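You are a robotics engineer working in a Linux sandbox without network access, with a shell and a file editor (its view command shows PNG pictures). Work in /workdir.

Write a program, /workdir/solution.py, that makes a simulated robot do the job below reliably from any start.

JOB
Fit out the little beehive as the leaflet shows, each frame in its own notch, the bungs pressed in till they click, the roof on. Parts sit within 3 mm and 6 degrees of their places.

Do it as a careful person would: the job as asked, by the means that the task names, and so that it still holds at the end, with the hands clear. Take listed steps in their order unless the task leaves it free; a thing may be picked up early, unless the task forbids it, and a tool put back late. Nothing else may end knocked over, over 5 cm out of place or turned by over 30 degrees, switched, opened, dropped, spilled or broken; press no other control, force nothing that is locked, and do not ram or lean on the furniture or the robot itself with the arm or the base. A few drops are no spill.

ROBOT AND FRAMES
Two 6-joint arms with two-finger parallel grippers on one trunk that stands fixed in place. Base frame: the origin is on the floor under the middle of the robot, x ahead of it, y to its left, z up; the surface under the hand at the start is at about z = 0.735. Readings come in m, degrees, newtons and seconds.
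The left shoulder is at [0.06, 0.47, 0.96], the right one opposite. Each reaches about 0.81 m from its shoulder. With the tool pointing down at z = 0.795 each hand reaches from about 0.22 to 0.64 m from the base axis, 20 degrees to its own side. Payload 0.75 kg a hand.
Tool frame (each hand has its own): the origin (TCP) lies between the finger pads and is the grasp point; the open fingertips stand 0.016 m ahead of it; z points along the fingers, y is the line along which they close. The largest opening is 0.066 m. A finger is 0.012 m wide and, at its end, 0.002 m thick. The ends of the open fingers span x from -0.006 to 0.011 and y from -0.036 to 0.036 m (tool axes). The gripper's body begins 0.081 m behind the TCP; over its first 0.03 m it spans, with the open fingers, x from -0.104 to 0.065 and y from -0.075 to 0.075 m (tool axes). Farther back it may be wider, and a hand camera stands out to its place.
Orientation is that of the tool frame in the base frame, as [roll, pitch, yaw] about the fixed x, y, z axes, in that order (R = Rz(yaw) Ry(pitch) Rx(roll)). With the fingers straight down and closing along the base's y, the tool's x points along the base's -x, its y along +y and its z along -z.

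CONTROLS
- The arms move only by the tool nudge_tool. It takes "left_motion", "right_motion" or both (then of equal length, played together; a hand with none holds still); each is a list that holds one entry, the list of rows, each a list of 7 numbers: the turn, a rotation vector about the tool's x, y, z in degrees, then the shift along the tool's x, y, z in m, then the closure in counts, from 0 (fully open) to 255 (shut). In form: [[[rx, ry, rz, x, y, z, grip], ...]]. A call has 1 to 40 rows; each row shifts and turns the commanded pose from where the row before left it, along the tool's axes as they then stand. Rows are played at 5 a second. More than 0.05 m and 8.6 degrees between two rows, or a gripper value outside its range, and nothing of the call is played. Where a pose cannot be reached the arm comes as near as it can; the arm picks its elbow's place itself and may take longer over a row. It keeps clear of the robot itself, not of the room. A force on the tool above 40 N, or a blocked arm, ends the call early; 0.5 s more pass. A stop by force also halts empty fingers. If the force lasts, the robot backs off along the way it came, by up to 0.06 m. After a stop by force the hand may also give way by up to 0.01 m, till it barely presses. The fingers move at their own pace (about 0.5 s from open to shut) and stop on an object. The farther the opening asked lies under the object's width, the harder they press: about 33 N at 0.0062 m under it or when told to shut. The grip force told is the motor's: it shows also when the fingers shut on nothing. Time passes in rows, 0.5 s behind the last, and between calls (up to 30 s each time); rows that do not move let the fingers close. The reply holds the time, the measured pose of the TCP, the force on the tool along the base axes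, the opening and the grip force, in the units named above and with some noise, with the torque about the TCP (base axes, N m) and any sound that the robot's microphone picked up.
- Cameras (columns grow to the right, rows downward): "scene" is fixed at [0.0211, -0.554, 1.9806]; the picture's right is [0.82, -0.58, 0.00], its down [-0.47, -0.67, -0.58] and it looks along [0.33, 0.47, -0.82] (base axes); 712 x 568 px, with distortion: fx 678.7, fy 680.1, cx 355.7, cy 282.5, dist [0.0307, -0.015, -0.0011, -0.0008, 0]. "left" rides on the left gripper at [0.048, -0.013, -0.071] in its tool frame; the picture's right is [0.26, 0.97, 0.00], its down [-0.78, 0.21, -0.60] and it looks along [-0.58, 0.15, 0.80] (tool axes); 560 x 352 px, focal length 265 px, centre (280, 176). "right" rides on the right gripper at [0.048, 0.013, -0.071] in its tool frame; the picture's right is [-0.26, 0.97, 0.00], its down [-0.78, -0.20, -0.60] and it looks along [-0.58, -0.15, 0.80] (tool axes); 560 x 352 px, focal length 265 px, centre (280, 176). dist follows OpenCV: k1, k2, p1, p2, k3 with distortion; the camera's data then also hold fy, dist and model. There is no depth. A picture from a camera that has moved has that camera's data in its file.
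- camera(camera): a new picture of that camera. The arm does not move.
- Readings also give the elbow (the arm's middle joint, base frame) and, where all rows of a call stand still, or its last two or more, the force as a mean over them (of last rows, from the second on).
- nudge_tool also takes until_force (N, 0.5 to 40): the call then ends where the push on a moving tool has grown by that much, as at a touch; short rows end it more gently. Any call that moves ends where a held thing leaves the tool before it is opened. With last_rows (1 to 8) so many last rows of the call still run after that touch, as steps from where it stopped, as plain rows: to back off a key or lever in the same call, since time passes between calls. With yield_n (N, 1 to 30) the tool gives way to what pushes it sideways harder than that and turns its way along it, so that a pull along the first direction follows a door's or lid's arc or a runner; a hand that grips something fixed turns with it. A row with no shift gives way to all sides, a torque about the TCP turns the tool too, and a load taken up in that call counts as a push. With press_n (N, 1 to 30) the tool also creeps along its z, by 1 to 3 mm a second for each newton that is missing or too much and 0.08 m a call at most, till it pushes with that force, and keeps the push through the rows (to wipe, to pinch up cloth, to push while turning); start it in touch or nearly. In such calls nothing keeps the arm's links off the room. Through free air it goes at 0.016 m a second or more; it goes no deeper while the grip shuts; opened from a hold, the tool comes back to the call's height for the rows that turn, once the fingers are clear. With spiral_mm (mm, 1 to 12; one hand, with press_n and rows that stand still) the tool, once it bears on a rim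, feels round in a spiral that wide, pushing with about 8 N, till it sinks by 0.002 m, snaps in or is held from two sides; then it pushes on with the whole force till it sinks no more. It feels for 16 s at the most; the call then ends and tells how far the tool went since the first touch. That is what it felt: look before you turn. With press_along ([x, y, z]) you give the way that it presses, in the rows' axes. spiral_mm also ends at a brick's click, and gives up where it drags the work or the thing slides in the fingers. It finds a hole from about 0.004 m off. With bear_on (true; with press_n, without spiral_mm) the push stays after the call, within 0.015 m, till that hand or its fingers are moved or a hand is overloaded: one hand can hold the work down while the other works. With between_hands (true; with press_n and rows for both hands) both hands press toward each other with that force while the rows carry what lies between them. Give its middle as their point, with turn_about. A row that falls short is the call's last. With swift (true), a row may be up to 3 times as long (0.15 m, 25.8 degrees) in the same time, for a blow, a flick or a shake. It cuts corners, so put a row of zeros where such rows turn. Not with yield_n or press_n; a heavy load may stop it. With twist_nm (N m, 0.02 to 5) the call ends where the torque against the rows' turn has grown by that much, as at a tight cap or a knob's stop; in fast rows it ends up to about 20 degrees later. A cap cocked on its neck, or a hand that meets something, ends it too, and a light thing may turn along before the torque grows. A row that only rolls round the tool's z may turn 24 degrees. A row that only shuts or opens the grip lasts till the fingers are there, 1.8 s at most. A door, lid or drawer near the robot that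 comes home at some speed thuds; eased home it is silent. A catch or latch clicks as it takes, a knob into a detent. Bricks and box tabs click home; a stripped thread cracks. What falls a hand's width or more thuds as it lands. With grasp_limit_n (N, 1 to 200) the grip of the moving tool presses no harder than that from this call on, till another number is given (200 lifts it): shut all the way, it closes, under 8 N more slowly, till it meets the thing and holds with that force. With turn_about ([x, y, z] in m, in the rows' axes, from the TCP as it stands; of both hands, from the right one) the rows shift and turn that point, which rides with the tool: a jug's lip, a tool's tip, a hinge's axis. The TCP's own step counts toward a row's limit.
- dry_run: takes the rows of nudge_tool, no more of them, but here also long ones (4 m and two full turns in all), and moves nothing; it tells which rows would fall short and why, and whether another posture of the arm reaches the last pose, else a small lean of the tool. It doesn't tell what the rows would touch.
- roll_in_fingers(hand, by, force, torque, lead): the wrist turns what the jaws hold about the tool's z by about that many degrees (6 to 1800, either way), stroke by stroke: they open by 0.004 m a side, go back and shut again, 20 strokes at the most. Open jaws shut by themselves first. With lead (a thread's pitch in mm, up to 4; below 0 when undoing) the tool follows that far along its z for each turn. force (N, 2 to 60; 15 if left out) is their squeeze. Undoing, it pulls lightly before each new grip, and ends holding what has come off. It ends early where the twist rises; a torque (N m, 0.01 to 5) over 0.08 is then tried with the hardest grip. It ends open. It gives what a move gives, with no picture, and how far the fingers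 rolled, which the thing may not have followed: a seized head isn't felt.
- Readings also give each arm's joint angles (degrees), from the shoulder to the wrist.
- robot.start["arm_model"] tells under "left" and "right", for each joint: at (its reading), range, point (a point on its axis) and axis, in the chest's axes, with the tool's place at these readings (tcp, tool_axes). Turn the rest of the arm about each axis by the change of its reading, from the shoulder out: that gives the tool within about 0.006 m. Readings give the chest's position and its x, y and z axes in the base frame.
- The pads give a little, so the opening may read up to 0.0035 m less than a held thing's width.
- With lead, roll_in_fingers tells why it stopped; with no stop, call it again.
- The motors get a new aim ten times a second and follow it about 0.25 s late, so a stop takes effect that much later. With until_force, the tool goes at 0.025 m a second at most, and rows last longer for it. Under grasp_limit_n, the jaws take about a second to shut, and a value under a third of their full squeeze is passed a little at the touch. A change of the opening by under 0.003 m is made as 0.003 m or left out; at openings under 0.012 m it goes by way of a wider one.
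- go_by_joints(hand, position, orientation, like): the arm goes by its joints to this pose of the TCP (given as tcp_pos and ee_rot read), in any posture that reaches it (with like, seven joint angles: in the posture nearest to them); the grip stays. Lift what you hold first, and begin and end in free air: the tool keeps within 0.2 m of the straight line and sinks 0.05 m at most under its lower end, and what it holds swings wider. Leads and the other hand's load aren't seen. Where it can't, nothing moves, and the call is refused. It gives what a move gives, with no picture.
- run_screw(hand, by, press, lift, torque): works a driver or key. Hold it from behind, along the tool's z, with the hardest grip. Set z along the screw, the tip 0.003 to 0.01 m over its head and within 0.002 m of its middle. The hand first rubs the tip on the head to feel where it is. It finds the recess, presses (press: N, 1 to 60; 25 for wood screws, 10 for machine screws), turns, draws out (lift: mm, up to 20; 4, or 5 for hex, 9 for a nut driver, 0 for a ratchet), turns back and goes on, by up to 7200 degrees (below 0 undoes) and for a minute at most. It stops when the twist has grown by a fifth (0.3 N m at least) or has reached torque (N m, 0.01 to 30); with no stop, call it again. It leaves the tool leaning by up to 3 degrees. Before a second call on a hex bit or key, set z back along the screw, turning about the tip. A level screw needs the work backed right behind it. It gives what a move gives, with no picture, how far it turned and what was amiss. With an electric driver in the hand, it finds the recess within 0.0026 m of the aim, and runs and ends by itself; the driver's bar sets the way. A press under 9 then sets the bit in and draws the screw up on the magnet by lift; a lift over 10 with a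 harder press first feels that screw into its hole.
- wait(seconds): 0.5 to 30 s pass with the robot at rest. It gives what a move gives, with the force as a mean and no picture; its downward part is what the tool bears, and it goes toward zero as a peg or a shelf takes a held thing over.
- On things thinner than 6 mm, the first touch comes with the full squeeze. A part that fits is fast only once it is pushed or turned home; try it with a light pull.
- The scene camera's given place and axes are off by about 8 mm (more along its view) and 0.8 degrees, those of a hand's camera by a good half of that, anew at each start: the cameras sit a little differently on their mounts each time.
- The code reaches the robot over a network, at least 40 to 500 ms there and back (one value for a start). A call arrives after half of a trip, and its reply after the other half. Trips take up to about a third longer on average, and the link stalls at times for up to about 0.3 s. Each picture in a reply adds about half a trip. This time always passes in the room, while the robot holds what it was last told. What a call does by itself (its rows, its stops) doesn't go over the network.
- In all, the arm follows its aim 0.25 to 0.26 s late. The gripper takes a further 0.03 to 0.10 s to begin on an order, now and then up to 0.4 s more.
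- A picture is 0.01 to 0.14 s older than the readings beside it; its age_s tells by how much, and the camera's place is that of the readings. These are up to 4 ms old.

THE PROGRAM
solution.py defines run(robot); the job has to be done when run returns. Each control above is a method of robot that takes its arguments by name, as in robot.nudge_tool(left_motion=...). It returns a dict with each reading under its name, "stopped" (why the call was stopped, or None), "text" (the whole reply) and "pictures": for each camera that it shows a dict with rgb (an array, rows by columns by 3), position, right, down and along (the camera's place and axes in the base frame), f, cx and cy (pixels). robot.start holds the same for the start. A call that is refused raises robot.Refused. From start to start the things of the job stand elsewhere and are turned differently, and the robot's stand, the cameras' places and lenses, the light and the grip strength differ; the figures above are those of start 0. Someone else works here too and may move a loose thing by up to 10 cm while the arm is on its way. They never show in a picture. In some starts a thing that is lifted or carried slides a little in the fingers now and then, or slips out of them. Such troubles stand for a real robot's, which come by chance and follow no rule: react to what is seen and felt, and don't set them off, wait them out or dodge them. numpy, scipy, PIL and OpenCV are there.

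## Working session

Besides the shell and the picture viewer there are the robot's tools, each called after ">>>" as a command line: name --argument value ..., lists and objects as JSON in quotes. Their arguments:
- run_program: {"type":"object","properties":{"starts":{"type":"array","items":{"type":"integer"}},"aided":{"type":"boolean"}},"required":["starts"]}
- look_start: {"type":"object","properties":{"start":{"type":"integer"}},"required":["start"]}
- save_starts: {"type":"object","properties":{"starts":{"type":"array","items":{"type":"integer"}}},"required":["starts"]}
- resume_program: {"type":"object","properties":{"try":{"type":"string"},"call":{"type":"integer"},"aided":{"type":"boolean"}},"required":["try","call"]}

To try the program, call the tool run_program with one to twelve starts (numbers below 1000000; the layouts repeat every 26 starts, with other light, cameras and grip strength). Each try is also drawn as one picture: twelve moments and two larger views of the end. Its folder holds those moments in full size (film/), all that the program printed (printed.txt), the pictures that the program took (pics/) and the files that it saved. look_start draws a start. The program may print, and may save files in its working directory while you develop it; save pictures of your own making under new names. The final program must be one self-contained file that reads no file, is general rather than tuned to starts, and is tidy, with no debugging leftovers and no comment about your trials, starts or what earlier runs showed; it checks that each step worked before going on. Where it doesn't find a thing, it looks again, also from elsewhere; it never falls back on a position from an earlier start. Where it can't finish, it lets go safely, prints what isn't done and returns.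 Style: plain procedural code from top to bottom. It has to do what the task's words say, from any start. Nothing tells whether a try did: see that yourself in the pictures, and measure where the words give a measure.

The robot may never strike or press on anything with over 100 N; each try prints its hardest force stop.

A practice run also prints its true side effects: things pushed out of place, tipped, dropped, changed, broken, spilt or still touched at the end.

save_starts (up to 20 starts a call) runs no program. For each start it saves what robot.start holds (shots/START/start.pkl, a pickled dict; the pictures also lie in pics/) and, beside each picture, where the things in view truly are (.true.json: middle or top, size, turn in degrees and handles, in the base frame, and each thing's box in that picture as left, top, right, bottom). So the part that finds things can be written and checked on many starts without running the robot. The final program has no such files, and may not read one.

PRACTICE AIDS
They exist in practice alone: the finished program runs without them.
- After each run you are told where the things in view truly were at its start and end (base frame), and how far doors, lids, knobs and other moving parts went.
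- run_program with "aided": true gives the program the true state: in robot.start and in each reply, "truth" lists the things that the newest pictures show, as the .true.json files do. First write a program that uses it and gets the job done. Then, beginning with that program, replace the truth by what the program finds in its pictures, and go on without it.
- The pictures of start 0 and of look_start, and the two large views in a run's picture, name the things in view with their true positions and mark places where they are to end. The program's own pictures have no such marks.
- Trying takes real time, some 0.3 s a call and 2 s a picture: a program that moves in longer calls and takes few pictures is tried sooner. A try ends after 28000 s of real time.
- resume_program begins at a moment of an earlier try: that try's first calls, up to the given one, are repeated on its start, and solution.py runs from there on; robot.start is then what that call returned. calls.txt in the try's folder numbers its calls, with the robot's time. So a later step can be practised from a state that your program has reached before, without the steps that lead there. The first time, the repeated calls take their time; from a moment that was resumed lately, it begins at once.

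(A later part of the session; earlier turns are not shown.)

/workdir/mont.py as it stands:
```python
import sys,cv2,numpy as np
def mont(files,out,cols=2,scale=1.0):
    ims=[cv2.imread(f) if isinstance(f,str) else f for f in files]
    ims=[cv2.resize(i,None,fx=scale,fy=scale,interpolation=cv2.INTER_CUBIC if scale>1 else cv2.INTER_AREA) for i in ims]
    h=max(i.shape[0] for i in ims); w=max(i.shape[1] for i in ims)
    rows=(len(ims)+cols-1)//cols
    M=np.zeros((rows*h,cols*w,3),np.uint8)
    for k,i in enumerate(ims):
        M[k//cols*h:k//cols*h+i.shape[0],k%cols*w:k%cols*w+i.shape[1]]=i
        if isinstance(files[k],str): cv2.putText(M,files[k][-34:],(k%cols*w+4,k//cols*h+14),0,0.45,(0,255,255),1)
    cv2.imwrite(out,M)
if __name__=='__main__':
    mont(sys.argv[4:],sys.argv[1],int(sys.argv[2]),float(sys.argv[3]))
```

>>> run_program --starts '[45,48,50,51,68,42,52,54,55,61,58,65]' --aided true

```text
start 45: the program ran to its end; ended at 2280 s after 1077 calls; force stops 0; side effects: none; picture: runs/041_start45/film.png
truly, at the start (base frame, m): mating hive box middle [0.526, 0.015, 0.802], turned -90.0 degrees; honey frame middle [0.633, 0.358, 0.785], turned -90.0 degrees; foundation frame middle [0.633, 0.202, 0.785], turned -90.0 degrees; brood frame middle [0.633, 0.41, 0.785], turned -90.0 degrees; foundation frame middle [0.633, 0.254, 0.785], turned -90.0 degrees; honey frame middle [0.633, 0.306, 0.785], turned -90.0 degrees; queen excluder middle [0.455, -0.17, 0.787], turned -90.0 degrees; frame feeder middle [0.455, -0.235, 0.786], turned -90.0 degrees; landing board middle [0.421, -0.33, 0.754], turned 165.0 degrees; entrance block middle [0.292, -0.131, 0.757], turned -61.0 degrees; crown board middle [0.418, 0.289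, 0.759], turned 43.0 degrees; hive roof middle [0.646, -0.366, 0.773], turned -77.0 degrees; feed hole bung middle [0.496, -0.315, 0.755], turned -179.0 degrees; feed hole bung middle [0.333, -0.376, 0.746], turned 136.0 degrees; hive parts board middle [0.545, 0.015, 0.745], turned -90.0 degrees
truly, at the end (base frame, m): mating hive box middle [0.526, 0.016, 0.802], turned -90.0 degrees; landing board middle [0.451, 0.016, 0.766], turned -90.0 degrees; entrance block middle [0.483, 0.016, 0.788], turned 90.0 degrees; hive roof middle [0.556, 0.017, 0.884], turned -89.0 degrees
Trying again: the landing board has slid in the fingers.
The hive is fitted out.

start 48: the program ran to its end; ended at 1724 s after 933 calls; force stops 0; side effects: none; picture: runs/041_start48/film.png
truly, at the start (base frame, m): mating hive box middle [0.526, 0.015, 0.802], turned -90.0 degrees; honey frame middle [0.633, 0.358, 0.785], turned -90.0 degrees; foundation frame middle [0.633, 0.202, 0.785], turned -90.0 degrees; brood frame middle [0.633, 0.41, 0.785], turned -90.0 degrees; foundation frame middle [0.633, 0.254, 0.785], turned -90.0 degrees; honey frame middle [0.633, 0.306, 0.785], turned -90.0 degrees; queen excluder middle [0.455, -0.17, 0.787], turned -90.0 degrees; frame feeder middle [0.455, -0.235, 0.786], turned -90.0 degrees; landing board middle [0.346, -0.408, 0.745], turned -89.0 degrees; entrance block middle [0.483, -0.439, 0.763], turned 82.0 degrees; crown board middle [0.416, 0.314, 0.759], turned 97.0 degrees; hive roof middle [0.623, -0.282, 0.773], turned -90.0 degrees; feed hole bung middle [0.357, -0.134, 0.746], turned -177.0 degrees; feed hole bung middle [0.425, -0.3, 0.755], turned -90.0 degrees; hive parts board middle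 [0.545, 0.015, 0.745], turned -90.0 degrees
truly, at the end (base frame, m): mating hive box middle [0.525, 0.015, 0.802], turned -91.0 degrees; landing board middle [0.449, 0.016, 0.766], turned -90.0 degrees; entrance block middle [0.481, 0.016, 0.788], turned -91.0 degrees; hive roof middle [0.555, 0.014, 0.884], turned -90.0 degrees
The hive is fitted out.

start 50: the program ran to its end; ended at 1772 s after 934 calls; force stops 0; side effects: none; picture: runs/041_start50/film.png
truly, at the start (base frame, m): mating hive box middle [0.526, 0.015, 0.802], turned -90.0 degrees; honey frame middle [0.633, 0.358, 0.785], turned -90.0 degrees; foundation frame middle [0.633, 0.202, 0.785], turned -90.0 degrees; brood frame middle [0.633, 0.41, 0.785], turned -90.0 degrees; foundation frame middle [0.633, 0.254, 0.785], turned -90.0 degrees; honey frame middle [0.633, 0.306, 0.785], turned -90.0 degrees; queen excluder middle [0.455, -0.17, 0.787], turned -90.0 degrees; frame feeder middle [0.455, -0.235, 0.786], turned -90.0 degrees; landing board middle [0.408, -0.421, 0.754], turned -122.0 degrees; entrance block middle [0.5, -0.298, 0.766], turned 113.0 degrees; crown board middle [0.441, 0.403, 0.757], turned -103.0 degrees; hive roof middle [0.617, -0.331, 0.773], turned 90.0 degrees; feed hole bung middle [0.359, -0.135, 0.746], turned -57.0 degrees; feed hole bung middle [0.42, -0.285, 0.755], turned -117.0 degrees
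truly, at the end (base frame, m): mating hive box middle [0.527, 0.017, 0.802], turned -91.0 degrees; landing board middle [0.451, 0.019, 0.766], turned -90.0 degrees; entrance block middle [0.483, 0.018, 0.788], turned -91.0 degrees; hive roof middle [0.556, 0.017, 0.884], turned 90.0 degrees
Trying again: the frame 3 is not seen in the fingers.
The frame 3 slipped out of the fingers.
The hive is fitted out.

start 51: the program ran to its end; ended at 1808 s after 942 calls; force stops 0; side effects: none; picture: runs/041_start51/film.png
truly, at the start (base frame, m): mating hive box middle [0.526, 0.015, 0.802], turned -90.0 degrees; honey frame middle [0.633, 0.358, 0.785], turned -90.0 degrees; foundation frame middle [0.633, 0.202, 0.785], turned -90.0 degrees; brood frame middle [0.633, 0.41, 0.785], turned -90.0 degrees; foundation frame middle [0.633, 0.254, 0.785], turned -90.0 degrees; honey frame middle [0.633, 0.306, 0.785], turned -90.0 degrees; queen excluder middle [0.455, -0.17, 0.787], turned -90.0 degrees; frame feeder middle [0.455, -0.235, 0.786], turned -90.0 degrees; landing board middle [0.311, -0.399, 0.745], turned 176.0 degrees; entrance block middle [0.474, -0.384, 0.766], turned 75.0 degrees; crown board middle [0.412, 0.368, 0.757], turned -78.0 degrees; hive roof middle [0.684, -0.295, 0.773], turned -2.0 degrees; feed hole bung middle [0.485, -0.3, 0.755], turned -90.0 degrees; feed hole bung middle [0.425, -0.3, 0.755], turned -90.0 degrees; hive parts board middle [0.545, 0.015, 0.745], turned -90.0 degrees
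truly, at the end (base frame, m): mating hive box middle [0.529, 0.015, 0.802], turned -88.0 degrees; landing board middle [0.453, 0.011, 0.766], turned -88.0 degrees; entrance block middle [0.487, 0.013, 0.788], turned -88.0 degrees; hive roof middle [0.559, 0.015, 0.884], turned 93.0 degrees
Trying again: the left arm was stopped on its way.
The frame 1 slipped out of the fingers.
Trying again: the right arm finds no free way.
The hive is fitted out.

start 68: the program ran to its end; ended at 1784 s after 929 calls; force stops 0; side effects: none; picture: runs/041_start68/film.png
truly, at the start (base frame, m): mating hive box middle [0.526, 0.015, 0.802], turned -90.0 degrees; honey frame middle [0.633, 0.358, 0.785], turned -90.0 degrees; foundation frame middle [0.633, 0.202, 0.785], turned -90.0 degrees; brood frame middle [0.633, 0.41, 0.785], turned -90.0 degrees; foundation frame middle [0.633, 0.254, 0.785], turned -90.0 degrees; honey frame middle [0.633, 0.306, 0.785], turned -90.0 degrees; queen excluder middle [0.455, -0.17, 0.787], turned -90.0 degrees; frame feeder middle [0.455, -0.235, 0.786], turned -90.0 degrees; landing board middle [0.42, -0.36, 0.754], turned -90.0 degrees; entrance block middle [0.49, -0.37, 0.766], turned -90.0 degrees; crown board middle [0.419, 0.294, 0.757], turned -38.0 degrees; hive roof middle [0.623, -0.282, 0.773], turned -90.0 degrees; feed hole bung middle [0.485, -0.3, 0.755], turned -90.0 degrees; feed hole bung middle [0.36, -0.407, 0.746], turned 166.0 degrees
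truly, at the end (base frame, m): mating hive box middle [0.527, 0.015, 0.802], turned -90.0 degrees; landing board middle [0.451, 0.015, 0.766], turned -89.0 degrees; entrance block middle [0.483, 0.015, 0.788], turned 90.0 degrees; hive roof middle [0.555, 0.015, 0.884], turned -90.0 degrees
The hive is fitted out.

start 42: the program ran to its end; ended at 2917 s after 1315 calls; force stops 5, the hardest at 40 N; side effects: none; picture: runs/041_start42/film.png
truly, at the start (base frame, m): mating hive box middle [0.526, 0.015, 0.802], turned -90.0 degrees; honey frame middle [0.633, 0.358, 0.785], turned -90.0 degrees; foundation frame middle [0.633, 0.202, 0.785], turned -90.0 degrees; brood frame middle [0.633, 0.41, 0.785], turned -90.0 degrees; foundation frame middle [0.633, 0.254, 0.785], turned -90.0 degrees; honey frame middle [0.633, 0.306, 0.785], turned -90.0 degrees; queen excluder middle [0.455, -0.17, 0.787], turned -90.0 degrees; frame feeder middle [0.455, -0.235, 0.786], turned -90.0 degrees; landing board middle [0.42, -0.36, 0.754], turned -90.0 degrees; entrance block middle [0.49, -0.37, 0.766], turned -90.0 degrees; crown board middle [0.419, 0.294, 0.757], turned -38.0 degrees; hive roof middle [0.623, -0.282, 0.773], turned -90.0 degrees; feed hole bung middle [0.485, -0.3, 0.755], turned -90.0 degrees; feed hole bung middle [0.36, -0.407, 0.746], turned 166.0 degrees
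truly, at the end (base frame, m): mating hive box middle [0.526, 0.014, 0.802], turned -90.0 degrees; landing board middle [0.45, 0.014, 0.766], turned -90.0 degrees; entrance block middle [0.483, 0.014, 0.788], turned 90.0 degrees; crown board middle [0.556, 0.013, 0.872], turned -90.0 degrees; hive roof middle [0.623, -0.283, 0.773], turned -90.0 degrees; feed hole bung middle [0.557, -0.056, 0.877], turned -31.0 degrees; feed hole bung middle [0.556, 0.083, 0.871], turned -120.0 degrees
Trying again: the right arm was stopped while lifting.
Trying again: the second bung was not found.
Trying again: the second bung was not found.
Trying again: the second bung was not found.
Trying again: the second bung was not found.
Trying again: the second bung was not found.
Trying again: the second bung was not found.
Trying again: the second bung was not found.
Trying again: the second bung was not found.
Trying again: the second bung was not found.
Trying again: the second bung was not found.
Trying again: the second bung was not found.
Trying again: the second bung was not found.
Trying again: the second bung was not found.
Trying again: the second bung was not found.
Trying again: the second bung was not found.
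Trying again: the second bung was not found.
Trying again: the second bung was not found.
Trying again: the second bung was not found.
Trying again: the second bung was not found.
Trying again: the second bung was not found.
Trying again: the second bung was not found.
Trying again: the second bung was not found.
Trying again: the second bung was not found.
Trying again: the second bung was not found.
Trying again: the second bung was not found.
Trying again: the second bung was not found.
Trying again: the second bung was not found.
Not done: second bung, roof.

start 52: the program ran to its end; ended at 2147 s after 1025 calls; force stops 0; side effects: none; picture: runs/041_start52/film.png
truly, at the start (base frame, m): mating hive box middle [0.522, 0.114, 0.802], turned -90.0 degrees; honey frame middle [0.628, 0.458, 0.785], turned -90.0 degrees; foundation frame middle [0.628, 0.302, 0.785], turned -90.0 degrees; brood frame middle [0.628, 0.51, 0.785], turned -90.0 degrees; foundation frame middle [0.628, 0.354, 0.785], turned -90.0 degrees; honey frame middle [0.628, 0.406, 0.785], turned -90.0 degrees; queen excluder middle [0.451, -0.071, 0.787], turned -90.0 degrees; frame feeder middle [0.451, -0.136, 0.786], turned -90.0 degrees; landing board middle [0.383, -0.294, 0.754], turned -90.0 degrees; entrance block middle [0.443, -0.337, 0.747], turned -48.0 degrees; crown board middle [0.419, 0.438, 0.759], turned 44.0 degrees; hive roof middle [0.619, -0.182, 0.773], turned -90.0 degrees; feed hole bung middle [0.497, -0.242, 0.755], turned -135.0 degrees; feed hole bung middle [0.421, -0.201, 0.755], turned -90.0 degrees; hive parts board middle [0.541, 0.114, 0.745], turned -90.0 degrees
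truly, at the end (base frame, m): mating hive box middle [0.521, 0.116, 0.802], turned -90.0 degrees; landing board middle [0.445, 0.116, 0.766], turned -90.0 degrees; entrance block middle [0.478, 0.116, 0.788], turned 89.0 degrees; hive roof middle [0.552, 0.115, 0.884], turned 90.0 degrees
Trying again: the left arm was stopped on its way.
The frame 1 slipped out of the fingers.
Trying again: the left arm was stopped on its way.
The queen excluder slipped out of the fingers.
Trying again: the roof is no longer there.
The hive is fitted out.

start 54: the program ran to its end; ended at 1805 s after 938 calls; force stops 0; side effects: none; picture: runs/041_start54/film.png
truly, at the start (base frame, m): mating hive box middle [0.51, -0.003, 0.802], turned -91.0 degrees; honey frame middle [0.62, 0.339, 0.785], turned -91.0 degrees; foundation frame middle [0.618, 0.183, 0.785], turned -91.0 degrees; brood frame middle [0.621, 0.391, 0.785], turned -91.0 degrees; foundation frame middle [0.619, 0.235, 0.785], turned -91.0 degrees; honey frame middle [0.62, 0.287, 0.785], turned -91.0 degrees; queen excluder middle [0.437, -0.187, 0.787], turned -91.0 degrees; frame feeder middle [0.436, -0.252, 0.786], turned -91.0 degrees; landing board middle [0.335, -0.392, 0.751], turned -173.0 degrees; entrance block middle [0.47, -0.387, 0.766], turned -91.0 degrees; crown board middle [0.397, 0.309, 0.759], turned -50.0 degrees; hive roof middle [0.604, -0.301, 0.773], turned -91.0 degrees; feed hole bung middle [0.32, -0.117, 0.746], turned 165.0 degrees; feed hole bung middle [0.44, -0.322, 0.755], turned -113.0 degrees; hive parts board middle [0.529, -0.003, 0.745], turned -91.0 degrees
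truly, at the end (base frame, m): mating hive box middle [0.509, -0.002, 0.802], turned -91.0 degrees; landing board middle [0.433, 0.0, 0.766], turned -91.0 degrees; entrance block middle [0.466, -0.001, 0.788], turned 89.0 degrees; hive roof middle [0.538, -0.002, 0.884], turned -90.0 degrees
Trying again: the right arm was stopped while lifting.
The feeder slipped out of the fingers.
The hive is fitted out.

start 55: the program ran to its end; ended at 2006 s after 1021 calls; force stops 0; side effects: none; picture: runs/041_start55/film.png
truly, at the start (base frame, m): mating hive box middle [0.526, -0.035, 0.802], turned -90.0 degrees; honey frame middle [0.633, 0.308, 0.785], turned -90.0 degrees; foundation frame middle [0.633, 0.152, 0.785], turned -90.0 degrees; brood frame middle [0.633, 0.36, 0.785], turned -90.0 degrees; foundation frame middle [0.633, 0.204, 0.785], turned -90.0 degrees; honey frame middle [0.633, 0.256, 0.785], turned -90.0 degrees; queen excluder middle [0.455, -0.22, 0.787], turned -90.0 degrees; frame feeder middle [0.455, -0.285, 0.786], turned -90.0 degrees; landing board middle [0.42, -0.472, 0.754], turned 134.0 degrees; entrance block middle [0.49, -0.42, 0.766], turned -90.0 degrees; crown board middle [0.467, 0.26, 0.759], turned -90.0 degrees; hive roof middle [0.703, -0.379, 0.773], turned -6.0 degrees; feed hole bung middle [0.496, -0.362, 0.755], turned -2.0 degrees; feed hole bung middle [0.296, -0.459, 0.746], turned -33.0 degrees; hive parts board middle [0.545, -0.035, 0.745], turned -90.0 degrees
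truly, at the end (base frame, m): mating hive box middle [0.526, -0.034, 0.802], turned -90.0 degrees; landing board middle [0.45, -0.035, 0.766], turned -89.0 degrees; entrance block middle [0.483, -0.034, 0.788], turned 91.0 degrees; hive roof middle [0.554, -0.034, 0.884], turned 91.0 degrees
Trying again: the left arm was stopped on its way.
The frame 5 slipped out of the fingers.
Trying again: the crown board is no longer there.
The hive is fitted out.

start 61: the program ran to its end; ended at 1781 s after 878 calls; force stops 0; side effects: none; picture: runs/041_start61/film.png
truly, at the start (base frame, m): mating hive box middle [0.517, 0.006, 0.802], turned -90.0 degrees; honey frame middle [0.626, 0.348, 0.785], turned -90.0 degrees; foundation frame middle [0.625, 0.192, 0.785], turned -90.0 degrees; brood frame middle [0.627, 0.4, 0.785], turned -90.0 degrees; foundation frame middle [0.626, 0.244, 0.785], turned -90.0 degrees; honey frame middle [0.626, 0.296, 0.785], turned -90.0 degrees; queen excluder middle [0.445, -0.179, 0.787], turned -90.0 degrees; frame feeder middle [0.445, -0.244, 0.786], turned -90.0 degrees; landing board middle [0.37, -0.425, 0.754], turned 155.0 degrees; entrance block middle [0.479, -0.379, 0.766], turned -90.0 degrees; crown board middle [0.398, 0.269, 0.756], turned -5.0 degrees; hive roof middle [0.612, -0.292, 0.773], turned -90.0 degrees; feed hole bung middle [0.474, -0.309, 0.755], turned -90.0 degrees; feed hole bung middle [0.414, -0.309, 0.755], turned -90.0 degrees
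truly, at the end (base frame, m): mating hive box middle [0.516, 0.007, 0.802], turned -91.0 degrees; landing board middle [0.44, 0.009, 0.766], turned -91.0 degrees; entrance block middle [0.472, 0.008, 0.788], turned 88.0 degrees; hive roof middle [0.545, 0.007, 0.884], turned -90.0 degrees
The hive is fitted out.

start 58: the program ran to its end; ended at 1733 s after 967 calls; force stops 0; side effects: none; picture: runs/041_start58/film.png
truly, at the start (base frame, m): mating hive box middle [0.526, 0.015, 0.802], turned -90.0 degrees; honey frame middle [0.633, 0.358, 0.785], turned -90.0 degrees; foundation frame middle [0.633, 0.202, 0.785], turned -90.0 degrees; brood frame middle [0.633, 0.41, 0.785], turned -90.0 degrees; foundation frame middle [0.633, 0.254, 0.785], turned -90.0 degrees; honey frame middle [0.633, 0.306, 0.785], turned -90.0 degrees; queen excluder middle [0.455, -0.17, 0.787], turned -90.0 degrees; frame feeder middle [0.316, -0.417, 0.777], turned -28.0 degrees; landing board middle [0.457, -0.417, 0.754], turned -85.0 degrees; entrance block middle [0.35, -0.158, 0.745], turned 160.0 degrees; crown board middle [0.414, 0.335, 0.756], turned -26.0 degrees; hive roof middle [0.666, -0.373, 0.772], turned -88.0 degrees; feed hole bung middle [0.461, -0.209, 0.755], turned -62.0 degrees; feed hole bung middle [0.452, -0.306, 0.755], turned 127.0 degrees; hive parts board middle [0.545, 0.015, 0.745], turned -90.0 degrees
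truly, at the end (base frame, m): mating hive box middle [0.529, 0.015, 0.802], turned -88.0 degrees; landing board middle [0.453, 0.011, 0.766], turned -88.0 degrees; entrance block middle [0.486, 0.013, 0.788], turned -88.0 degrees; hive roof middle [0.558, 0.016, 0.884], turned -88.0 degrees
Trying again: the left arm was stopped while lifting.
The frame 3 slipped out of the fingers.
The hive is fitted out.

start 65: the program ran to its end; ended at 1943 s after 993 calls; force stops 0; side effects: none; picture: runs/041_start65/film.png
truly, at the start (base frame, m): mating hive box middle [0.513, -0.062, 0.802], turned -91.0 degrees; honey frame middle [0.625, 0.28, 0.785], turned -91.0 degrees; foundation frame middle [0.623, 0.124, 0.785], turned -91.0 degrees; brood frame middle [0.626, 0.332, 0.785], turned -91.0 degrees; foundation frame middle [0.624, 0.176, 0.785], turned -91.0 degrees; honey frame middle [0.624, 0.228, 0.785], turned -91.0 degrees; queen excluder middle [0.44, -0.246, 0.787], turned -91.0 degrees; frame feeder middle [0.439, -0.311, 0.786], turned -91.0 degrees; landing board middle [0.398, -0.509, 0.753], turned 43.0 degrees; entrance block middle [0.376, -0.204, 0.766], turned 172.0 degrees; crown board middle [0.435, 0.231, 0.759], turned 97.0 degrees; hive roof middle [0.606, -0.36, 0.773], turned -91.0 degrees; feed hole bung middle [0.46, -0.401, 0.755], turned 44.0 degrees; feed hole bung middle [0.408, -0.402, 0.755], turned -66.0 degrees; hive parts board middle [0.532, -0.062, 0.745], turned -91.0 degrees
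truly, at the end (base frame, m): mating hive box middle [0.513, -0.061, 0.802], turned -91.0 degrees; landing board middle [0.437, -0.06, 0.766], turned -91.0 degrees; entrance block middle [0.469, -0.06, 0.788], turned -90.0 degrees; hive roof middle [0.543, -0.061, 0.884], turned -91.0 degrees
Trying again: the left arm was stopped while lifting.
The frame 5 slipped out of the fingers.
Trying again: the crown board is no longer there.
The hive is fitted out.
```

```bash
cd /workdir && python3 ev.py 041 | cut -c1-260 | grep -v "second bung was not found" | uniq -c | cut -c7- | head -120
```

```text
1 == runs/041_start42 [1315 2917s] T
1   attempts entranc:0 landing:0 frame5:0 frame4:0 frame3:0 frame2:0 frame1:0 queenex:0 feeder:0 crownbo:0 firstbu:0 firstbu:0 secondb:0 | presses 21
1    [597 1157s] HIVE MOVED [1.  0.3 0.  0.  0.  0.2]
1    [694 1369s] HIVE MOVED [-0.1  1.   0.   0.   0.  -0.2]
1    [799 1547s] spot second bung 2 NOT FOUND
1    [803 1558s] spot second bung 4 NOT FOUND
1    [888 1721s] STOP stopped in row 1 (right hand): the force on the tool passed its limit at 40 N (the readings are from after the st
1    [936 1788s] HIVE MOVED [ 0.1 -1.6  0.   0.   0.   0.2]
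1    [949 1842s] spot second bung 2 NOT FOUND
1    [993 1916s] STOP stopped in row 1 (right hand): the force on the tool passed its limit at 40 N (the readings are from after the st
1    [1007 1931s] STOP stopped in row 1 (right hand): the force on the tool passed its limit at 40 N (the readings are from after the s
1    [1025 1950s] STOP stopped in row 1 (right hand): the force on the tool passed its limit at 40 N (the readings are from after the s
1    [1043 1968s] STOP stopped in row 1 (right hand): the force on the tool passed its limit at 40 N (the readings are from after the s
1    [1068 1997s] STOP stopped in row 4 (right hand): the held thing left the tool; the commanded pose is now the measured one []
1    [1068 1997s] TROUBLE the right arm was stopped while lifting
1    [1076 2015s] spot second bung 2 NOT FOUND
1    [1080 2028s] spot second bung 4 NOT FOUND
1    [1092 2081s] spot second bung 8 NOT FOUND
1    [1112 2148s] spot second bung 16 NOT FOUND
1    [1119 2182s] spot second bung 2 NOT FOUND
1    [1123 2193s] spot second bung 4 NOT FOUND
1    [1134 2236s] spot second bung 8 NOT FOUND
1    [1154 2302s] spot second bung 16 NOT FOUND
1    [1161 2343s] spot second bung 2 NOT FOUND
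1    [1172 2386s] spot second bung 2 NOT FOUND
1    [1176 2398s] spot second bung 4 NOT FOUND
1    [1188 2453s] spot second bung 8 NOT FOUND
1    [1209 2524s] spot second bung 16 NOT FOUND
1    [1215 2548s] spot second bung 2 NOT FOUND
1    [1219 2562s] spot second bung 4 NOT FOUND
1    [1229 2608s] spot second bung 8 NOT FOUND
1    [1247 2669s] spot second bung 16 NOT FOUND
1    [1253 2697s] spot second bung 2 NOT FOUND
1    [1257 2710s] spot second bung 4 NOT FOUND
1    [1272 2782s] spot second bung 8 NOT FOUND
1    [1294 2869s] spot second bung 16 NOT FOUND
1   own  entranc 1.0/1 landing 0.5/1 frame5 0.8/1 frame4 0.7/0 frame3 0.7/1 frame2 1.2/1 frame1 0.6/0 queenex 1.0/0 feeder 0.9/1 crownbo 1.3/0
1   true entranc0 0.4/0/0 landing0 0.4/0/0 honey f1 0.9/0/0 foundat1 1.4/0/0 brood f0 1.0/0/0 foundat0 1.0/0/0 honey f0 1.4/0/0 queen e0 0.9/0/0 frame f0 0.9/0/0 crown b0 1.4/0/0 feed ho0 1.0/0/0 feed ho1 6.3/47/0[ 1.9 -0.5  6. ]
1 == runs/041_start45 [1075 2269s] C
1   attempts entranc:0 landing:0 landing:1 frame5:0 frame4:0 frame3:0 frame2:0 frame1:0 frame1:0 queenex:0 feeder:0 crownbo:0 crownbo:0 firstbu:0 secondb:0 secondb:0 roof:0 roof:0 | presses 8
1    [154 465s] TROUBLE the landing board has slid in the fingers
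1    [541 1191s] HIVE MOVED [0.5 1.1 0.  0.  0.  0.2]
1    [765 1627s] HIVE MOVED [ 2.  -0.8  0.   0.   0.  -0.1]
1    [831 1782s] HIVE MOVED [-0.9  0.8  0.   0.   0.   0.1]
1   own  entranc 0.2/0 landing 2.3/0 frame5 0.7/0 frame4 0.3/0 frame3 0.6/1 frame2 1.3/1 frame1 0.6/1 queenex 1.1/0 feeder 0.3/0 crownbo 0.7/0 roof 2.3/1
1   true entranc0 0.4/0/0 landing0 1.0/0/0 honey f1 0.2/0/0 foundat1 0.9/0/0 brood f0 1.4/0/0 foundat0 0.2/0/0 honey f0 0.9/0/0 queen e0 1.4/0/0 frame f0 0.9/0/0 crown b0 1.4/0/0 feed ho1 1.0/0/0 feed ho0 0.5/0/0 hive ro0 1.7/0/1
1 == runs/041_start48 [932 1715s] CH
1   attempts entranc:1 landing:0 landing:0 frame5:0 frame4:0 frame3:1 frame2:0 frame1:1 queenex:0 feeder:0 crownbo:0 firstbu:0 secondb:0 roof:0 | presses 9
1    [257 630s] HIVE MOVED [ 7.5 -4.2  0.   0.   0.  -0.4]
1    [257 630s] HIVE MOVED [-5.6  3.1  0.   0.   0.   0.3]
1    [268 640s] HIVE MOVED [ 6.2 -3.2  0.   0.   0.  -0.4]
1    [268 640s] HIVE MOVED [-6.4  3.4  0.   0.   0.   0.4]
1    [277 648s] HIVE MOVED [ 6.2 -3.6  0.   0.   0.  -0.3]
1    [277 648s] HIVE MOVED [-6.2  3.6  0.   0.   0.   0.3]
1    [300 668s] HIVE MOVED [ 6.4 -3.7  0.   0.   0.  -0.4]
1    [300 668s] HIVE MOVED [-5.9  3.   0.   0.   0.   0.5]
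1    [306 693s] HIVE MOVED [-1.3  0.5  0.   0.   0.  -0.2]
1    [324 750s] HIVE MOVED [ 9.9 -4.5  0.   0.   0.  -0.5]
1    [324 750s] HIVE MOVED [-10.4   5.4   0.    0.    0.    0.6]
1    [333 760s] HIVE MOVED [10.4 -5.3  0.   0.   0.  -0.6]
1    [333 760s] HIVE MOVED [-8.5  4.2  0.   0.   0.   0.6]
1    [343 770s] HIVE MOVED [ 6.5 -3.4  0.   0.   0.  -0.4]
1    [343 770s] HIVE MOVED [-6.9  3.6  0.   0.   0.   0.4]
1    [363 788s] HIVE MOVED [ 6.8 -3.9  0.   0.   0.  -0.4]
1    [363 788s] HIVE MOVED [-6.6  3.8  0.   0.   0.   0.5]
1    [379 804s] HIVE MOVED [ 6.7 -3.9  0.   0.   0.  -0.5]
1    [379 804s] HIVE MOVED [-6.7  3.5  0.   0.   0.   0.4]
1    [455 939s] HIVE MOVED [-1.6  0.6  0.   0.   0.  -0.1]
1    [531 1064s] HIVE MOVED [-1.   0.3  0.   0.   0.  -0.4]
1   own  entranc 0.5/1 landing 0.8/1 frame5 1.9/1 frame4 0.9/1 frame3 3.2/2 frame2 0.9/1 frame1 1.0/1 queenex 1.5/0 feeder 1.4/1 crownbo 1.2/0 roof 2.4/0
1   true entranc0 0.6/0/0 landing0 0.5/0/1 honey f1 0.8/0/0 foundat1 1.1/0/1 brood f0 0.7/0/0 foundat0 0.6/0/0 honey f0 0.6/0/0 queen e0 1.2/0/0 frame f0 1.6/0/0 crown b0 0.5/0/0 feed ho0 0.3/0/0 feed ho1 1.0/0/0 hive ro0 1.4/0/1
1 == runs/041_start50 [933 1764s] CH
1   attempts entranc:3 landing:0 frame5:0 frame4:0 frame3:0 frame2:0 frame1:0 queenex:0 feeder:0 crownbo:0 firstbu:0 secondb:0 roof:0 | presses 10
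1    [59 230s] spot second bung 9 NOT FOUND
1    [144 427s] HIVE MOVED [ 1.1  0.8  0.   0.   0.  -0.5]
1    [320 753s] TROUBLE the frame 3 is not seen in the fingers
1    [518 1049s] HIVE MOVED [0.2 1.8 0.  0.  0.  0.2]
1   own  entranc 0.2/0 landing 0.8/1 frame5 0.9/1 frame4 1.1/1 frame3 0.9/1 frame2 1.0/1 frame1 0.3/0 queenex 0.7/1 feeder 0.8/1 crownbo 1.1/0 roof 1.6/0
1   true entranc0 0.6/0/0 landing0 0.8/0/1 honey f1 1.6/0/0 foundat1 0.5/0/1 brood f0 0.8/0/0 foundat0 0.6/0/0 honey f0 1.0/0/0 queen e0 0.5/0/1 frame f0 1.6/0/0 crown b0 1.2/0/1 feed ho0 1.7/1/0 feed ho1 0.1/0/0 hive ro0 1.1/0/1
1 == runs/041_start51 [941 1799s] CH
1   attempts entranc:0 landing:2 frame5:0 frame4:0 frame3:0 frame2:0 frame1:0 queenex:0 feeder:1 crownbo:0 firstbu:0 secondb:0 secondb:0 roof:0 | presses 9
1    [422 887s] STOP stopped in row 1 (left hand): the held thing left the tool; the commanded pose is now the measured one []
1    [422 887s] TROUBLE the left arm was stopped on its way
1    [486 981s] HIVE MOVED [0.9 1.3 0.  0.  0.  0. ]
1    [656 1266s] HIVE MOVED [ 2.3 -0.4  0.   0.   0.   2.1]
1    [896 1691s] TROUBLE the right arm finds no free way
1   own  entranc 0.7/1 landing 1.1/1 frame5 1.4/1 frame4 0.5/1 frame3 1.0/1 frame2 0.7/1 frame1 0.5/0 queenex 1.0/1 feeder 0.9/1 crownbo 0.6/0 roof 1.5/1
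1   true entranc0 1.5/0/0 landing0 1.4/0/0 honey f1 0.6/0/0 foundat1 0.3/0/0 brood f0 0.2/0/0 foundat0 0.9/0/0 honey f0 0.4/0/0 queen e0 1.6/0/0 frame f0 1.6/0/0 crown b0 0.2/0/1 feed ho1 1.6/0/0 feed ho0 0.8/0/0 hive ro0 1.7/0/1
1 == runs/041_start52 [1023 2135s] C
1   attempts entranc:0 entranc:0 landing:0 landing:0 frame5:0 frame4:0 frame3:0 frame2:0 frame1:0 queenex:0 feeder:0 crownbo:0 firstbu:0 firstbu:0 secondb:0 roof:0 roof:0 | presses 9
1    [467 1017s] STOP stopped in row 6 (left hand): the held thing left the tool; the commanded pose is now the measured one []
1    [467 1017s] TROUBLE the left arm was stopped on its way
1    [550 1189s] STOP stopped in row 5 (left hand): the held thing left the tool; the commanded pose is now the measured one []
1    [550 1189s] TROUBLE the left arm was stopped on its way
1    [680 1428s] HIVE MOVED [-0.6  1.4  0.   0.   0.  -0.1]
1    [777 1652s] HIVE MOVED [ 0.8 -0.4  0.   0.   0.  -0.2]
1    [866 1814s] HIVE MOVED [-0.6 -1.2  0.   0.   0.  -0.2]
1    [973 2011s] TROUBLE the roof is no longer there
1    [1023 2135s] HIVE MOVED [0.1 0.9 0.  0.  0.  0.3]
1   own  entranc 0.3/1 landing 0.9/1 frame5 0.7/0 frame4 2.1/0 frame3 0.8/1 frame2 0.7/1 frame1 0.5/0 queenex 1.3/1 feeder 0.6/0 crownbo 1.5/0 roof 2.1/0
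1   true entranc0 0.4/0/-1 landing0 0.4/0/0 honey f1 0.2/0/0 foundat1 1.4/0/0 brood f0 1.4/0/0 foundat0 1.4/0/0 honey f0 1.0/0/0 queen e0 1.0/0/0 frame f0 0.1/0/0 crown b0 0.2/0/0 feed ho0 0.5/0/0 feed ho1 1.2/0/0 hive ro0 2.4/0/0[ 1.9 -1.   1. ]
1 == runs/041_start54 [937 1795s] CH
1   attempts entranc:0 landing:0 frame5:0 frame4:0 frame3:0 frame2:0 frame1:0 frame1:1 queenex:0 feeder:0 crownbo:0 firstbu:0 secondb:0 roof:0 | presses 9
1    [444 936s] HIVE MOVED [-0.1  0.6  0.   0.   0.  -0.3]
1    [597 1169s] STOP stopped in row 5 (right hand): the held thing left the tool; the commanded pose is now the measured one []
1    [597 1169s] TROUBLE the right arm was stopped while lifting
1    [694 1349s] HIVE MOVED [-0.5  1.1  0.   0.   0.  -0.1]
1    [731 1436s] HIVE MOVED [ 0.8 -0.6  0.   0.   0.   0.3]
1   own  entranc 1.3/0 landing 0.6/1 frame5 0.7/1 frame4 1.4/2 frame3 1.2/1 frame2 1.2/1 frame1 0.4/0 queenex 1.2/1 feeder 1.4/0 crownbo 0.3/0 roof 1.4/0
1   true entranc0 0.5/0/0 landing0 0.8/0/0 honey f1 1.6/0/0 foundat1 1.1/0/0 brood f0 0.8/0/0 foundat0 0.6/0/0 honey f0 0.6/0/0 queen e0 1.2/0/0 frame f0 1.6/0/0 crown b0 0.6/0/1 feed ho0 1.7/0/0 feed ho1 0.1/0/0 hive ro0 1.1/0/1
1 == runs/041_start55 [1019 1996s] C
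1   attempts entranc:0 landing:3 frame5:0 frame4:0 frame4:0 frame3:0 frame2:0 frame1:0 queenex:0 feeder:0 crownbo:0 crownbo:0 crownbo:0 firstbu:0 secondb:0 roof:0 | presses 9
1    [181 509s] STOP stopped in row 27 (left hand): the held thing left the tool; the commanded pose is now the measured one []
1    [181 509s] TROUBLE the left arm was stopped on its way
1    [546 1164s] HIVE MOVED [0.3 1.  0.  0.  0.  0.3]
1    [714 1458s] TROUBLE the crown board is no longer there
1   own  entranc 0.4/0 landing 1.5/0 frame5 0.5/1 frame4 3.0/1 frame3 1.0/1 frame2 2.8/1 frame1 1.2/1 queenex 1.0/0 feeder 0.9/0 crownbo 1.2/0 roof 1.5/1
1   true entranc0 0.4/0/1 landing0 1.1/0/1 honey f1 0.9/0/0 foundat1 1.4/0/0 brood f0 0.2/0/0 foundat0 1.4/0/0 honey f0 1.5/0/0 queen e0 0.9/0/0 frame f0 0.9/0/0 crown b0 1.0/0/0 feed ho0 1.9/0/0 feed ho1 0.5/0/0 hive ro0 1.5/0/1
1 == runs/041_start58 [966 1726s] CH
1   attempts entranc:1 landing:0 frame5:0 frame4:0 frame3:0 frame2:0 frame1:0 queenex:0 feeder:0 crownbo:0 firstbu:0 firstbu:0 secondb:0 roof:0 roof:0 | presses 10
```

```bash
cd /workdir && awk -F'[][ ]' '{n=$2+0} /^\[/{keep=(n>=790 && n<=1078)} keep' runs/041_start42/notes.txt | cut -c1-250 | head -150
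```

```text
[792 1520s] hive 2 score 0.77 n 279 [-0.3 -1.2 -0.1 -0.   0.1 -0. ]
[792 1520s] confirm second bung score 0.38 n 88 strain 0.1 at [566.1 -63.  863.1   0.1  -0.2  60.1]
[799 1547s] spot second bung 2 NOT FOUND
[803 1558s] spot second bung 4 NOT FOUND
[818 1628s] spot second bung 8 score 0.59 n 285 strain 5.1 at [566.8 -61.6 863.8  15.9   0.5   1.1]
[818 1628s] MISS second bung [ 1.02 -2.03  1.72] 15.87
[818 1628s] MISS second bung [ 1.02 -2.03  1.72] 15.87
   lower 0.9 0.1 -18.2 r0.4 o0 f3 | 0.2 -0.1 -13.5 r0.4 o0 f3 | 0.2 -0.0 -9.4 r0.6 o0 f3 | 0.2 -0.4 -6.8 r0.6 o1 f4 | -0.2 -0.9 -3.2 r0.5 o1 f6 | -1.1 -0.6 -2.7 r0.1 o3 f3 | -1.1 -0.7 -2.0 r0.3 o4 f10 (7)
[828 1658s] press 13 [11.  12.5 14.8] None height 2.0
   lower -0.9 -0.5 -19.2 r0.5 o0 f3 | 0.6 -0.7 -13.2 r0.2 o0 f2 | 1.5 -0.4 -9.8 r0.4 o1 f3 | 1.3 -0.5 -4.0 r0.7 o0 f2 | -0.1 -0.3 -3.4 r0.5 o2 f4 | -0.4 -0.6 -2.1 r0.3 o3 f4 | -0.7 -1.4 -1.0 r0.3 o3 f11 (7)
[843 1674s] press 24 [ 8.2 11.  27. ] None height 1.0
   lower 0.6 0.2 -14.9 r0.4 o0 f4 | 0.1 -0.3 -13.3 r0.5 o2 f4 | 0.4 0.2 -7.7 r0.6 o1 f3 | 0.0 -0.2 -5.4 r0.5 o2 f4 | -0.2 -0.4 -3.2 r0.5 o3 f5 | -0.1 -0.3 -3.0 r0.2 o5 f4 | 0.1 -0.4 -2.9 r0.1 o7 f5 | -0.3 -1.0 -2.9 r0.2 o9 f8 (8)
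[859 1691s] press 27 [11.1 12.2 29.2] None height 2.9
   lower -0.1 0.1 -20.1 r0.4 o0 f4 | -0.1 -0.7 -15.7 r0.3 o0 f4 | 1.8 0.1 -8.1 r0.6 o0 f-2 | 0.9 -1.2 -4.7 r0.4 o0 f3 | -0.7 -0.5 -4.6 r0.1 o3 f4 | -0.2 -0.5 -2.8 r0.2 o4 f4 | 0.0 -0.9 -1.4 r0.2 o4 f6 (7)
[874 1706s] press 30 [12.9 14.7 28.8] None height 1.4
   lower 1.6 2.2 -12.4 r1.0 o0 f0 | 0.6 1.1 -9.2 r0.8 o1 f-0 | -0.0 0.5 -5.1 r0.9 o1 f0 | -2.0 -2.2 -5.6 r0.4 o4 f4 | -1.9 -0.5 -2.7 r0.1 o4 f6 (5)
[888 1721s] STOP stopped in row 1 (right hand): the force on the tool passed its limit at 40 N (the readings are from after the stop); the commanded pose is now the measured one []
[888 1721s] press 30 [-6.2 -6.  -1.7] None height 2.7
[889 1723s] lift short 4.021
   lower 0.9 2.1 -12.0 r0.7 o0 f4 | 1.0 0.0 -7.7 r0.5 o0 f3 | 0.9 -0.3 -2.4 r0.8 o0 f2 | 0.3 -0.8 -1.6 r0.7 o1 f3 | -0.3 -1.4 -0.8 r0.2 o2 f9 | -0.4 -1.4 -0.9 r0.1 o4 f7 (6)
[903 1737s] press 30 [15.4 15.7 29.1] None height 0.9
   lower 0.9 1.5 -14.6 r0.8 o0 f2 | 0.3 0.8 -9.8 r0.9 o0 f1 | -0.5 -0.6 -8.9 r0.5 o3 f4 | -0.8 -1.3 -5.4 r0.5 o3 f4 | -0.8 -1.1 -2.9 r0.4 o4 f5 | -0.9 -1.0 -2.6 r0.4 o6 f3 | -1.3 -0.8 -2.1 r0.2 o7 f12 (7)
[916 1750s] press 21 [ 6.1  6.1 22.3] None height 2.1
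   lower -1.3 -1.2 -19.2 r0.5 o0 f4 | -0.4 -0.5 -14.0 r0.3 o0 f2 | 0.3 0.5 -11.0 r0.3 o1 f3 | 0.5 -0.2 -7.9 r0.2 o2 f3 | 0.6 -0.3 -4.1 r0.2 o2 f4 | 0.9 -0.5 -1.3 r0.3 o1 f3 | 0.8 -0.6 -1.2 r0.3 o3 f5 | 0.3 -0.9 -1.3 r0.2 o4 f6 (8)
[931 1766s] press 21 [ 5.4  5.1 23.5] None height 1.3
[936 1788s] hive 2 score 0.78 n 351 [ 0.1 -1.9 -0.1  0.  -0.   0.2]
[936 1788s] HIVE MOVED [ 0.1 -1.6  0.   0.   0.   0.2]
[936 1788s] confirm second bung score 0.44 n 35 strain 0.3 at [567.4 -63.1 864.4  16.4   0.7   0.7]
[941 1810s] spot second bung 2 score 0.57 n 140 strain 0.8 at [566.5 -67.5 865.3   6.2   0.6  -0.4]
[941 1810s] MISS second bung [ 0.36 -4.46  3.54] 6.253
[943 1816s] hive 2 score 0.66 n 288 [ 0.1 -0.8 -0.3  0.   0.   0.1]
[943 1816s] confirm second bung score 0.32 n 49 strain 0.0 at [566.5 -67.6 865.5   6.3   0.7  -0.2]
[949 1842s] spot second bung 2 NOT FOUND
[954 1865s] spot second bung 4 score 0.62 n 251 strain 3.5 at [566.7 -63.6 863.6  13.2   0.4  -0.2]
[954 1865s] MISS second bung [ 0.5  -1.89  1.63] 13.17
   lower 0.0 -0.3 -14.6 r0.3 o0 f3 | 0.0 0.1 -10.9 r0.6 o0 f3 | -0.4 0.2 -8.5 r0.5 o2 f4 | -1.1 0.3 -6.8 r0.3 o4 f7 (4)
[962 1883s] press 13 [ 3.5  4.  15.6] None height 6.8
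   lower -1.2 1.0 -20.4 r0.5 o0 f4 | -0.0 -0.5 -15.9 r0.3 o0 f3 | 1.5 0.7 -8.4 r0.8 o0 f0 | 1.1 0.5 -5.0 r0.9 o0 f2 | 0.6 -1.1 -3.5 r0.7 o2 f1 | -0.3 -2.5 -2.8 r0.4 o3 f3 | -0.4 -2.9 -1.1 r0.2 o3 f9 (7)
[977 1899s] press 24 [12.9 15.4 27.9] None height 1.1
   lower 1.7 0.9 -14.5 r0.8 o0 f1 | -0.7 -0.9 -11.7 r0.4 o1 f3 | -0.5 -0.4 -8.3 r0.6 o2 f3 | -1.2 -0.9 -6.8 r0.4 o4 f3 | -1.2 -0.1 -4.2 r0.3 o5 f4 | -1.1 -0.5 -3.2 r0.3 o6 f4 | -1.1 -0.6 -3.0 r0.3 o8 f8 (7)
[993 1916s] STOP stopped in row 1 (right hand): the force on the tool passed its limit at 40 N (the readings are from after the stop); the commanded pose is now the measured one []
[993 1916s] press 27 [-5.  -5.5 -1.3] None height 3.0
[994 1918s] lift short 4.887
   lower 0.4 1.4 -12.1 r0.5 o0 f4 | 0.2 0.9 -7.2 r0.7 o0 f3 | -0.3 -0.6 -5.8 r0.4 o2 f4 | -0.4 -2.3 -5.5 r0.4 o5 f10 (4)
[1007 1931s] STOP stopped in row 1 (right hand): the force on the tool passed its limit at 40 N (the readings are from after the stop); the commanded pose is now the measured one []
[1007 1931s] press 30 [-5.  -3.9  1. ] None height 5.5
[1009 1935s] hover again [ 2.36 -4.74 -6.37]
   lower 0.8 -1.5 -14.6 r0.3 o0 f4 | 1.1 -1.6 -12.7 r0.3 o2 f2 | 0.1 -0.7 -9.9 r0.3 o3 f3 | 0.5 -0.1 -5.3 r0.4 o3 f4 | -0.2 -0.7 -4.5 r0.3 o5 f5 | 0.3 -1.1 -2.9 r0.2 o6 f2 | 0.3 -1.0 -2.8 r0.2 o7 f5 | 0.1 -1.4 -2.6 r0.1 o9 f7 (8)
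[1025 1950s] STOP stopped in row 1 (right hand): the force on the tool passed its limit at 40 N (the readings are from after the stop); the commanded pose is now the measured one []
[1025 1950s] press 30 [-4.7 -4.1  0.9] None height 2.6
[1026 1952s] lift short 5.218
   lower 0.3 1.8 -11.7 r0.6 o0 f3 | 0.3 -0.3 -8.1 r0.2 o0 f3 | 0.8 -0.4 -4.2 r0.3 o0 f4 | 0.3 -1.0 -2.9 r0.3 o1 f4 | 1.6 -1.6 -1.4 r0.4 o2 f3 | 1.6 -1.6 -1.3 r0.4 o3 f5 | 1.6 -1.6 -1.1 r0.5 o5 f5 | 0.4 -2.4 -1.0 r0.3 o6 f7 (8)
[1043 1968s] STOP stopped in row 1 (right hand): the force on the tool passed its limit at 40 N (the readings are from after the stop); the commanded pose is now the measured one []
[1043 1968s] press 30 [-4.6 -5.   2.4] None height 1.0
[1044 1970s] lift short 4.504
   lower 1.1 2.4 -10.5 r0.9 o0 f4 | -0.3 2.0 -7.1 r0.9 o1 f2 | -2.1 -0.7 -7.2 r0.2 o4 f5 | -0.8 -3.2 -6.5 r0.4 o7 f9 (4)
[1053 1980s] press 21 [12.1 13.  22.9] None height 6.5
   lower -1.5 0.0 -19.1 r0.4 o0 f4 | -0.4 0.1 -13.9 r0.2 o0 f4 | 1.3 -1.0 -5.9 r0.2 o0 f3 | 1.7 -0.9 -1.8 r0.6 o0 f2 | 1.9 -1.5 -0.9 r0.6 o1 f2 | 1.0 -1.8 -1.4 r0.4 o3 f5 | 0.8 -1.9 -1.2 r0.4 o4 f4 | -0.8 -2.4 -1.8 r0.4 o6 f6 (9)
[1067 1995s] press 21 [ 3.6  9.1 21.8] None height 1.8
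[1068 1997s] STOP stopped in row 4 (right hand): the held thing left the tool; the commanded pose is now the measured one []
[1068 1997s] TROUBLE the right arm was stopped while lifting
[1072 2003s] hive 2 score 0.70 n 308 [-0.8 -1.1 -0.2 -0.   0.  -0.2]
[1072 2003s] confirm second bung score 0.31 n 114 strain 0.0 at [566.8 -63.5 863.6  13.1   0.4  -0.1]
[1076 2015s] spot second bung 2 NOT FOUND
```

```bash
cd /workdir && cat t61.py t55.py
```

```text
import sys
exec(open('core.py').read()); exec(open('dbg.py').read())
from mont import mont
D=load('runs/%s/log.pkl'%sys.argv[1])
P=[p for p in D['pics'] if int(sys.argv[2])<=p['call']<=int(sys.argv[3])]
ims=[]
for p in P:
    im=p['rgb'][...,::-1].copy()
    if 'q' in p: im=im[::-1,::-1].copy()
    cv2.putText(im,'%d %s'%(p['call'],p['camera']),(5,20),0,0.7,(0,0,255),2); ims.append(im)
mont(ims,'v/m.png',3)
import sys,pickle,numpy as np
np.set_printoptions(precision=1,suppress=True,linewidth=200)
D=pickle.load(open('runs/%s/log.pkl'%sys.argv[1],'rb'))
for l in D['log']:
    if int(sys.argv[2])<=l['call']<=int(sys.argv[3]):
        h='left' if 'left_motion' in l['k'] else 'right'; r=l['r']
        print(l['call'],h,len(l['k'][h+'_motion'][0]),np.array(r[h+'_tcp_pos'])*1000,np.array(r[h+'_ee_rot']),np.array(r[h+'_wrist_force']),r.get('heard'))
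```

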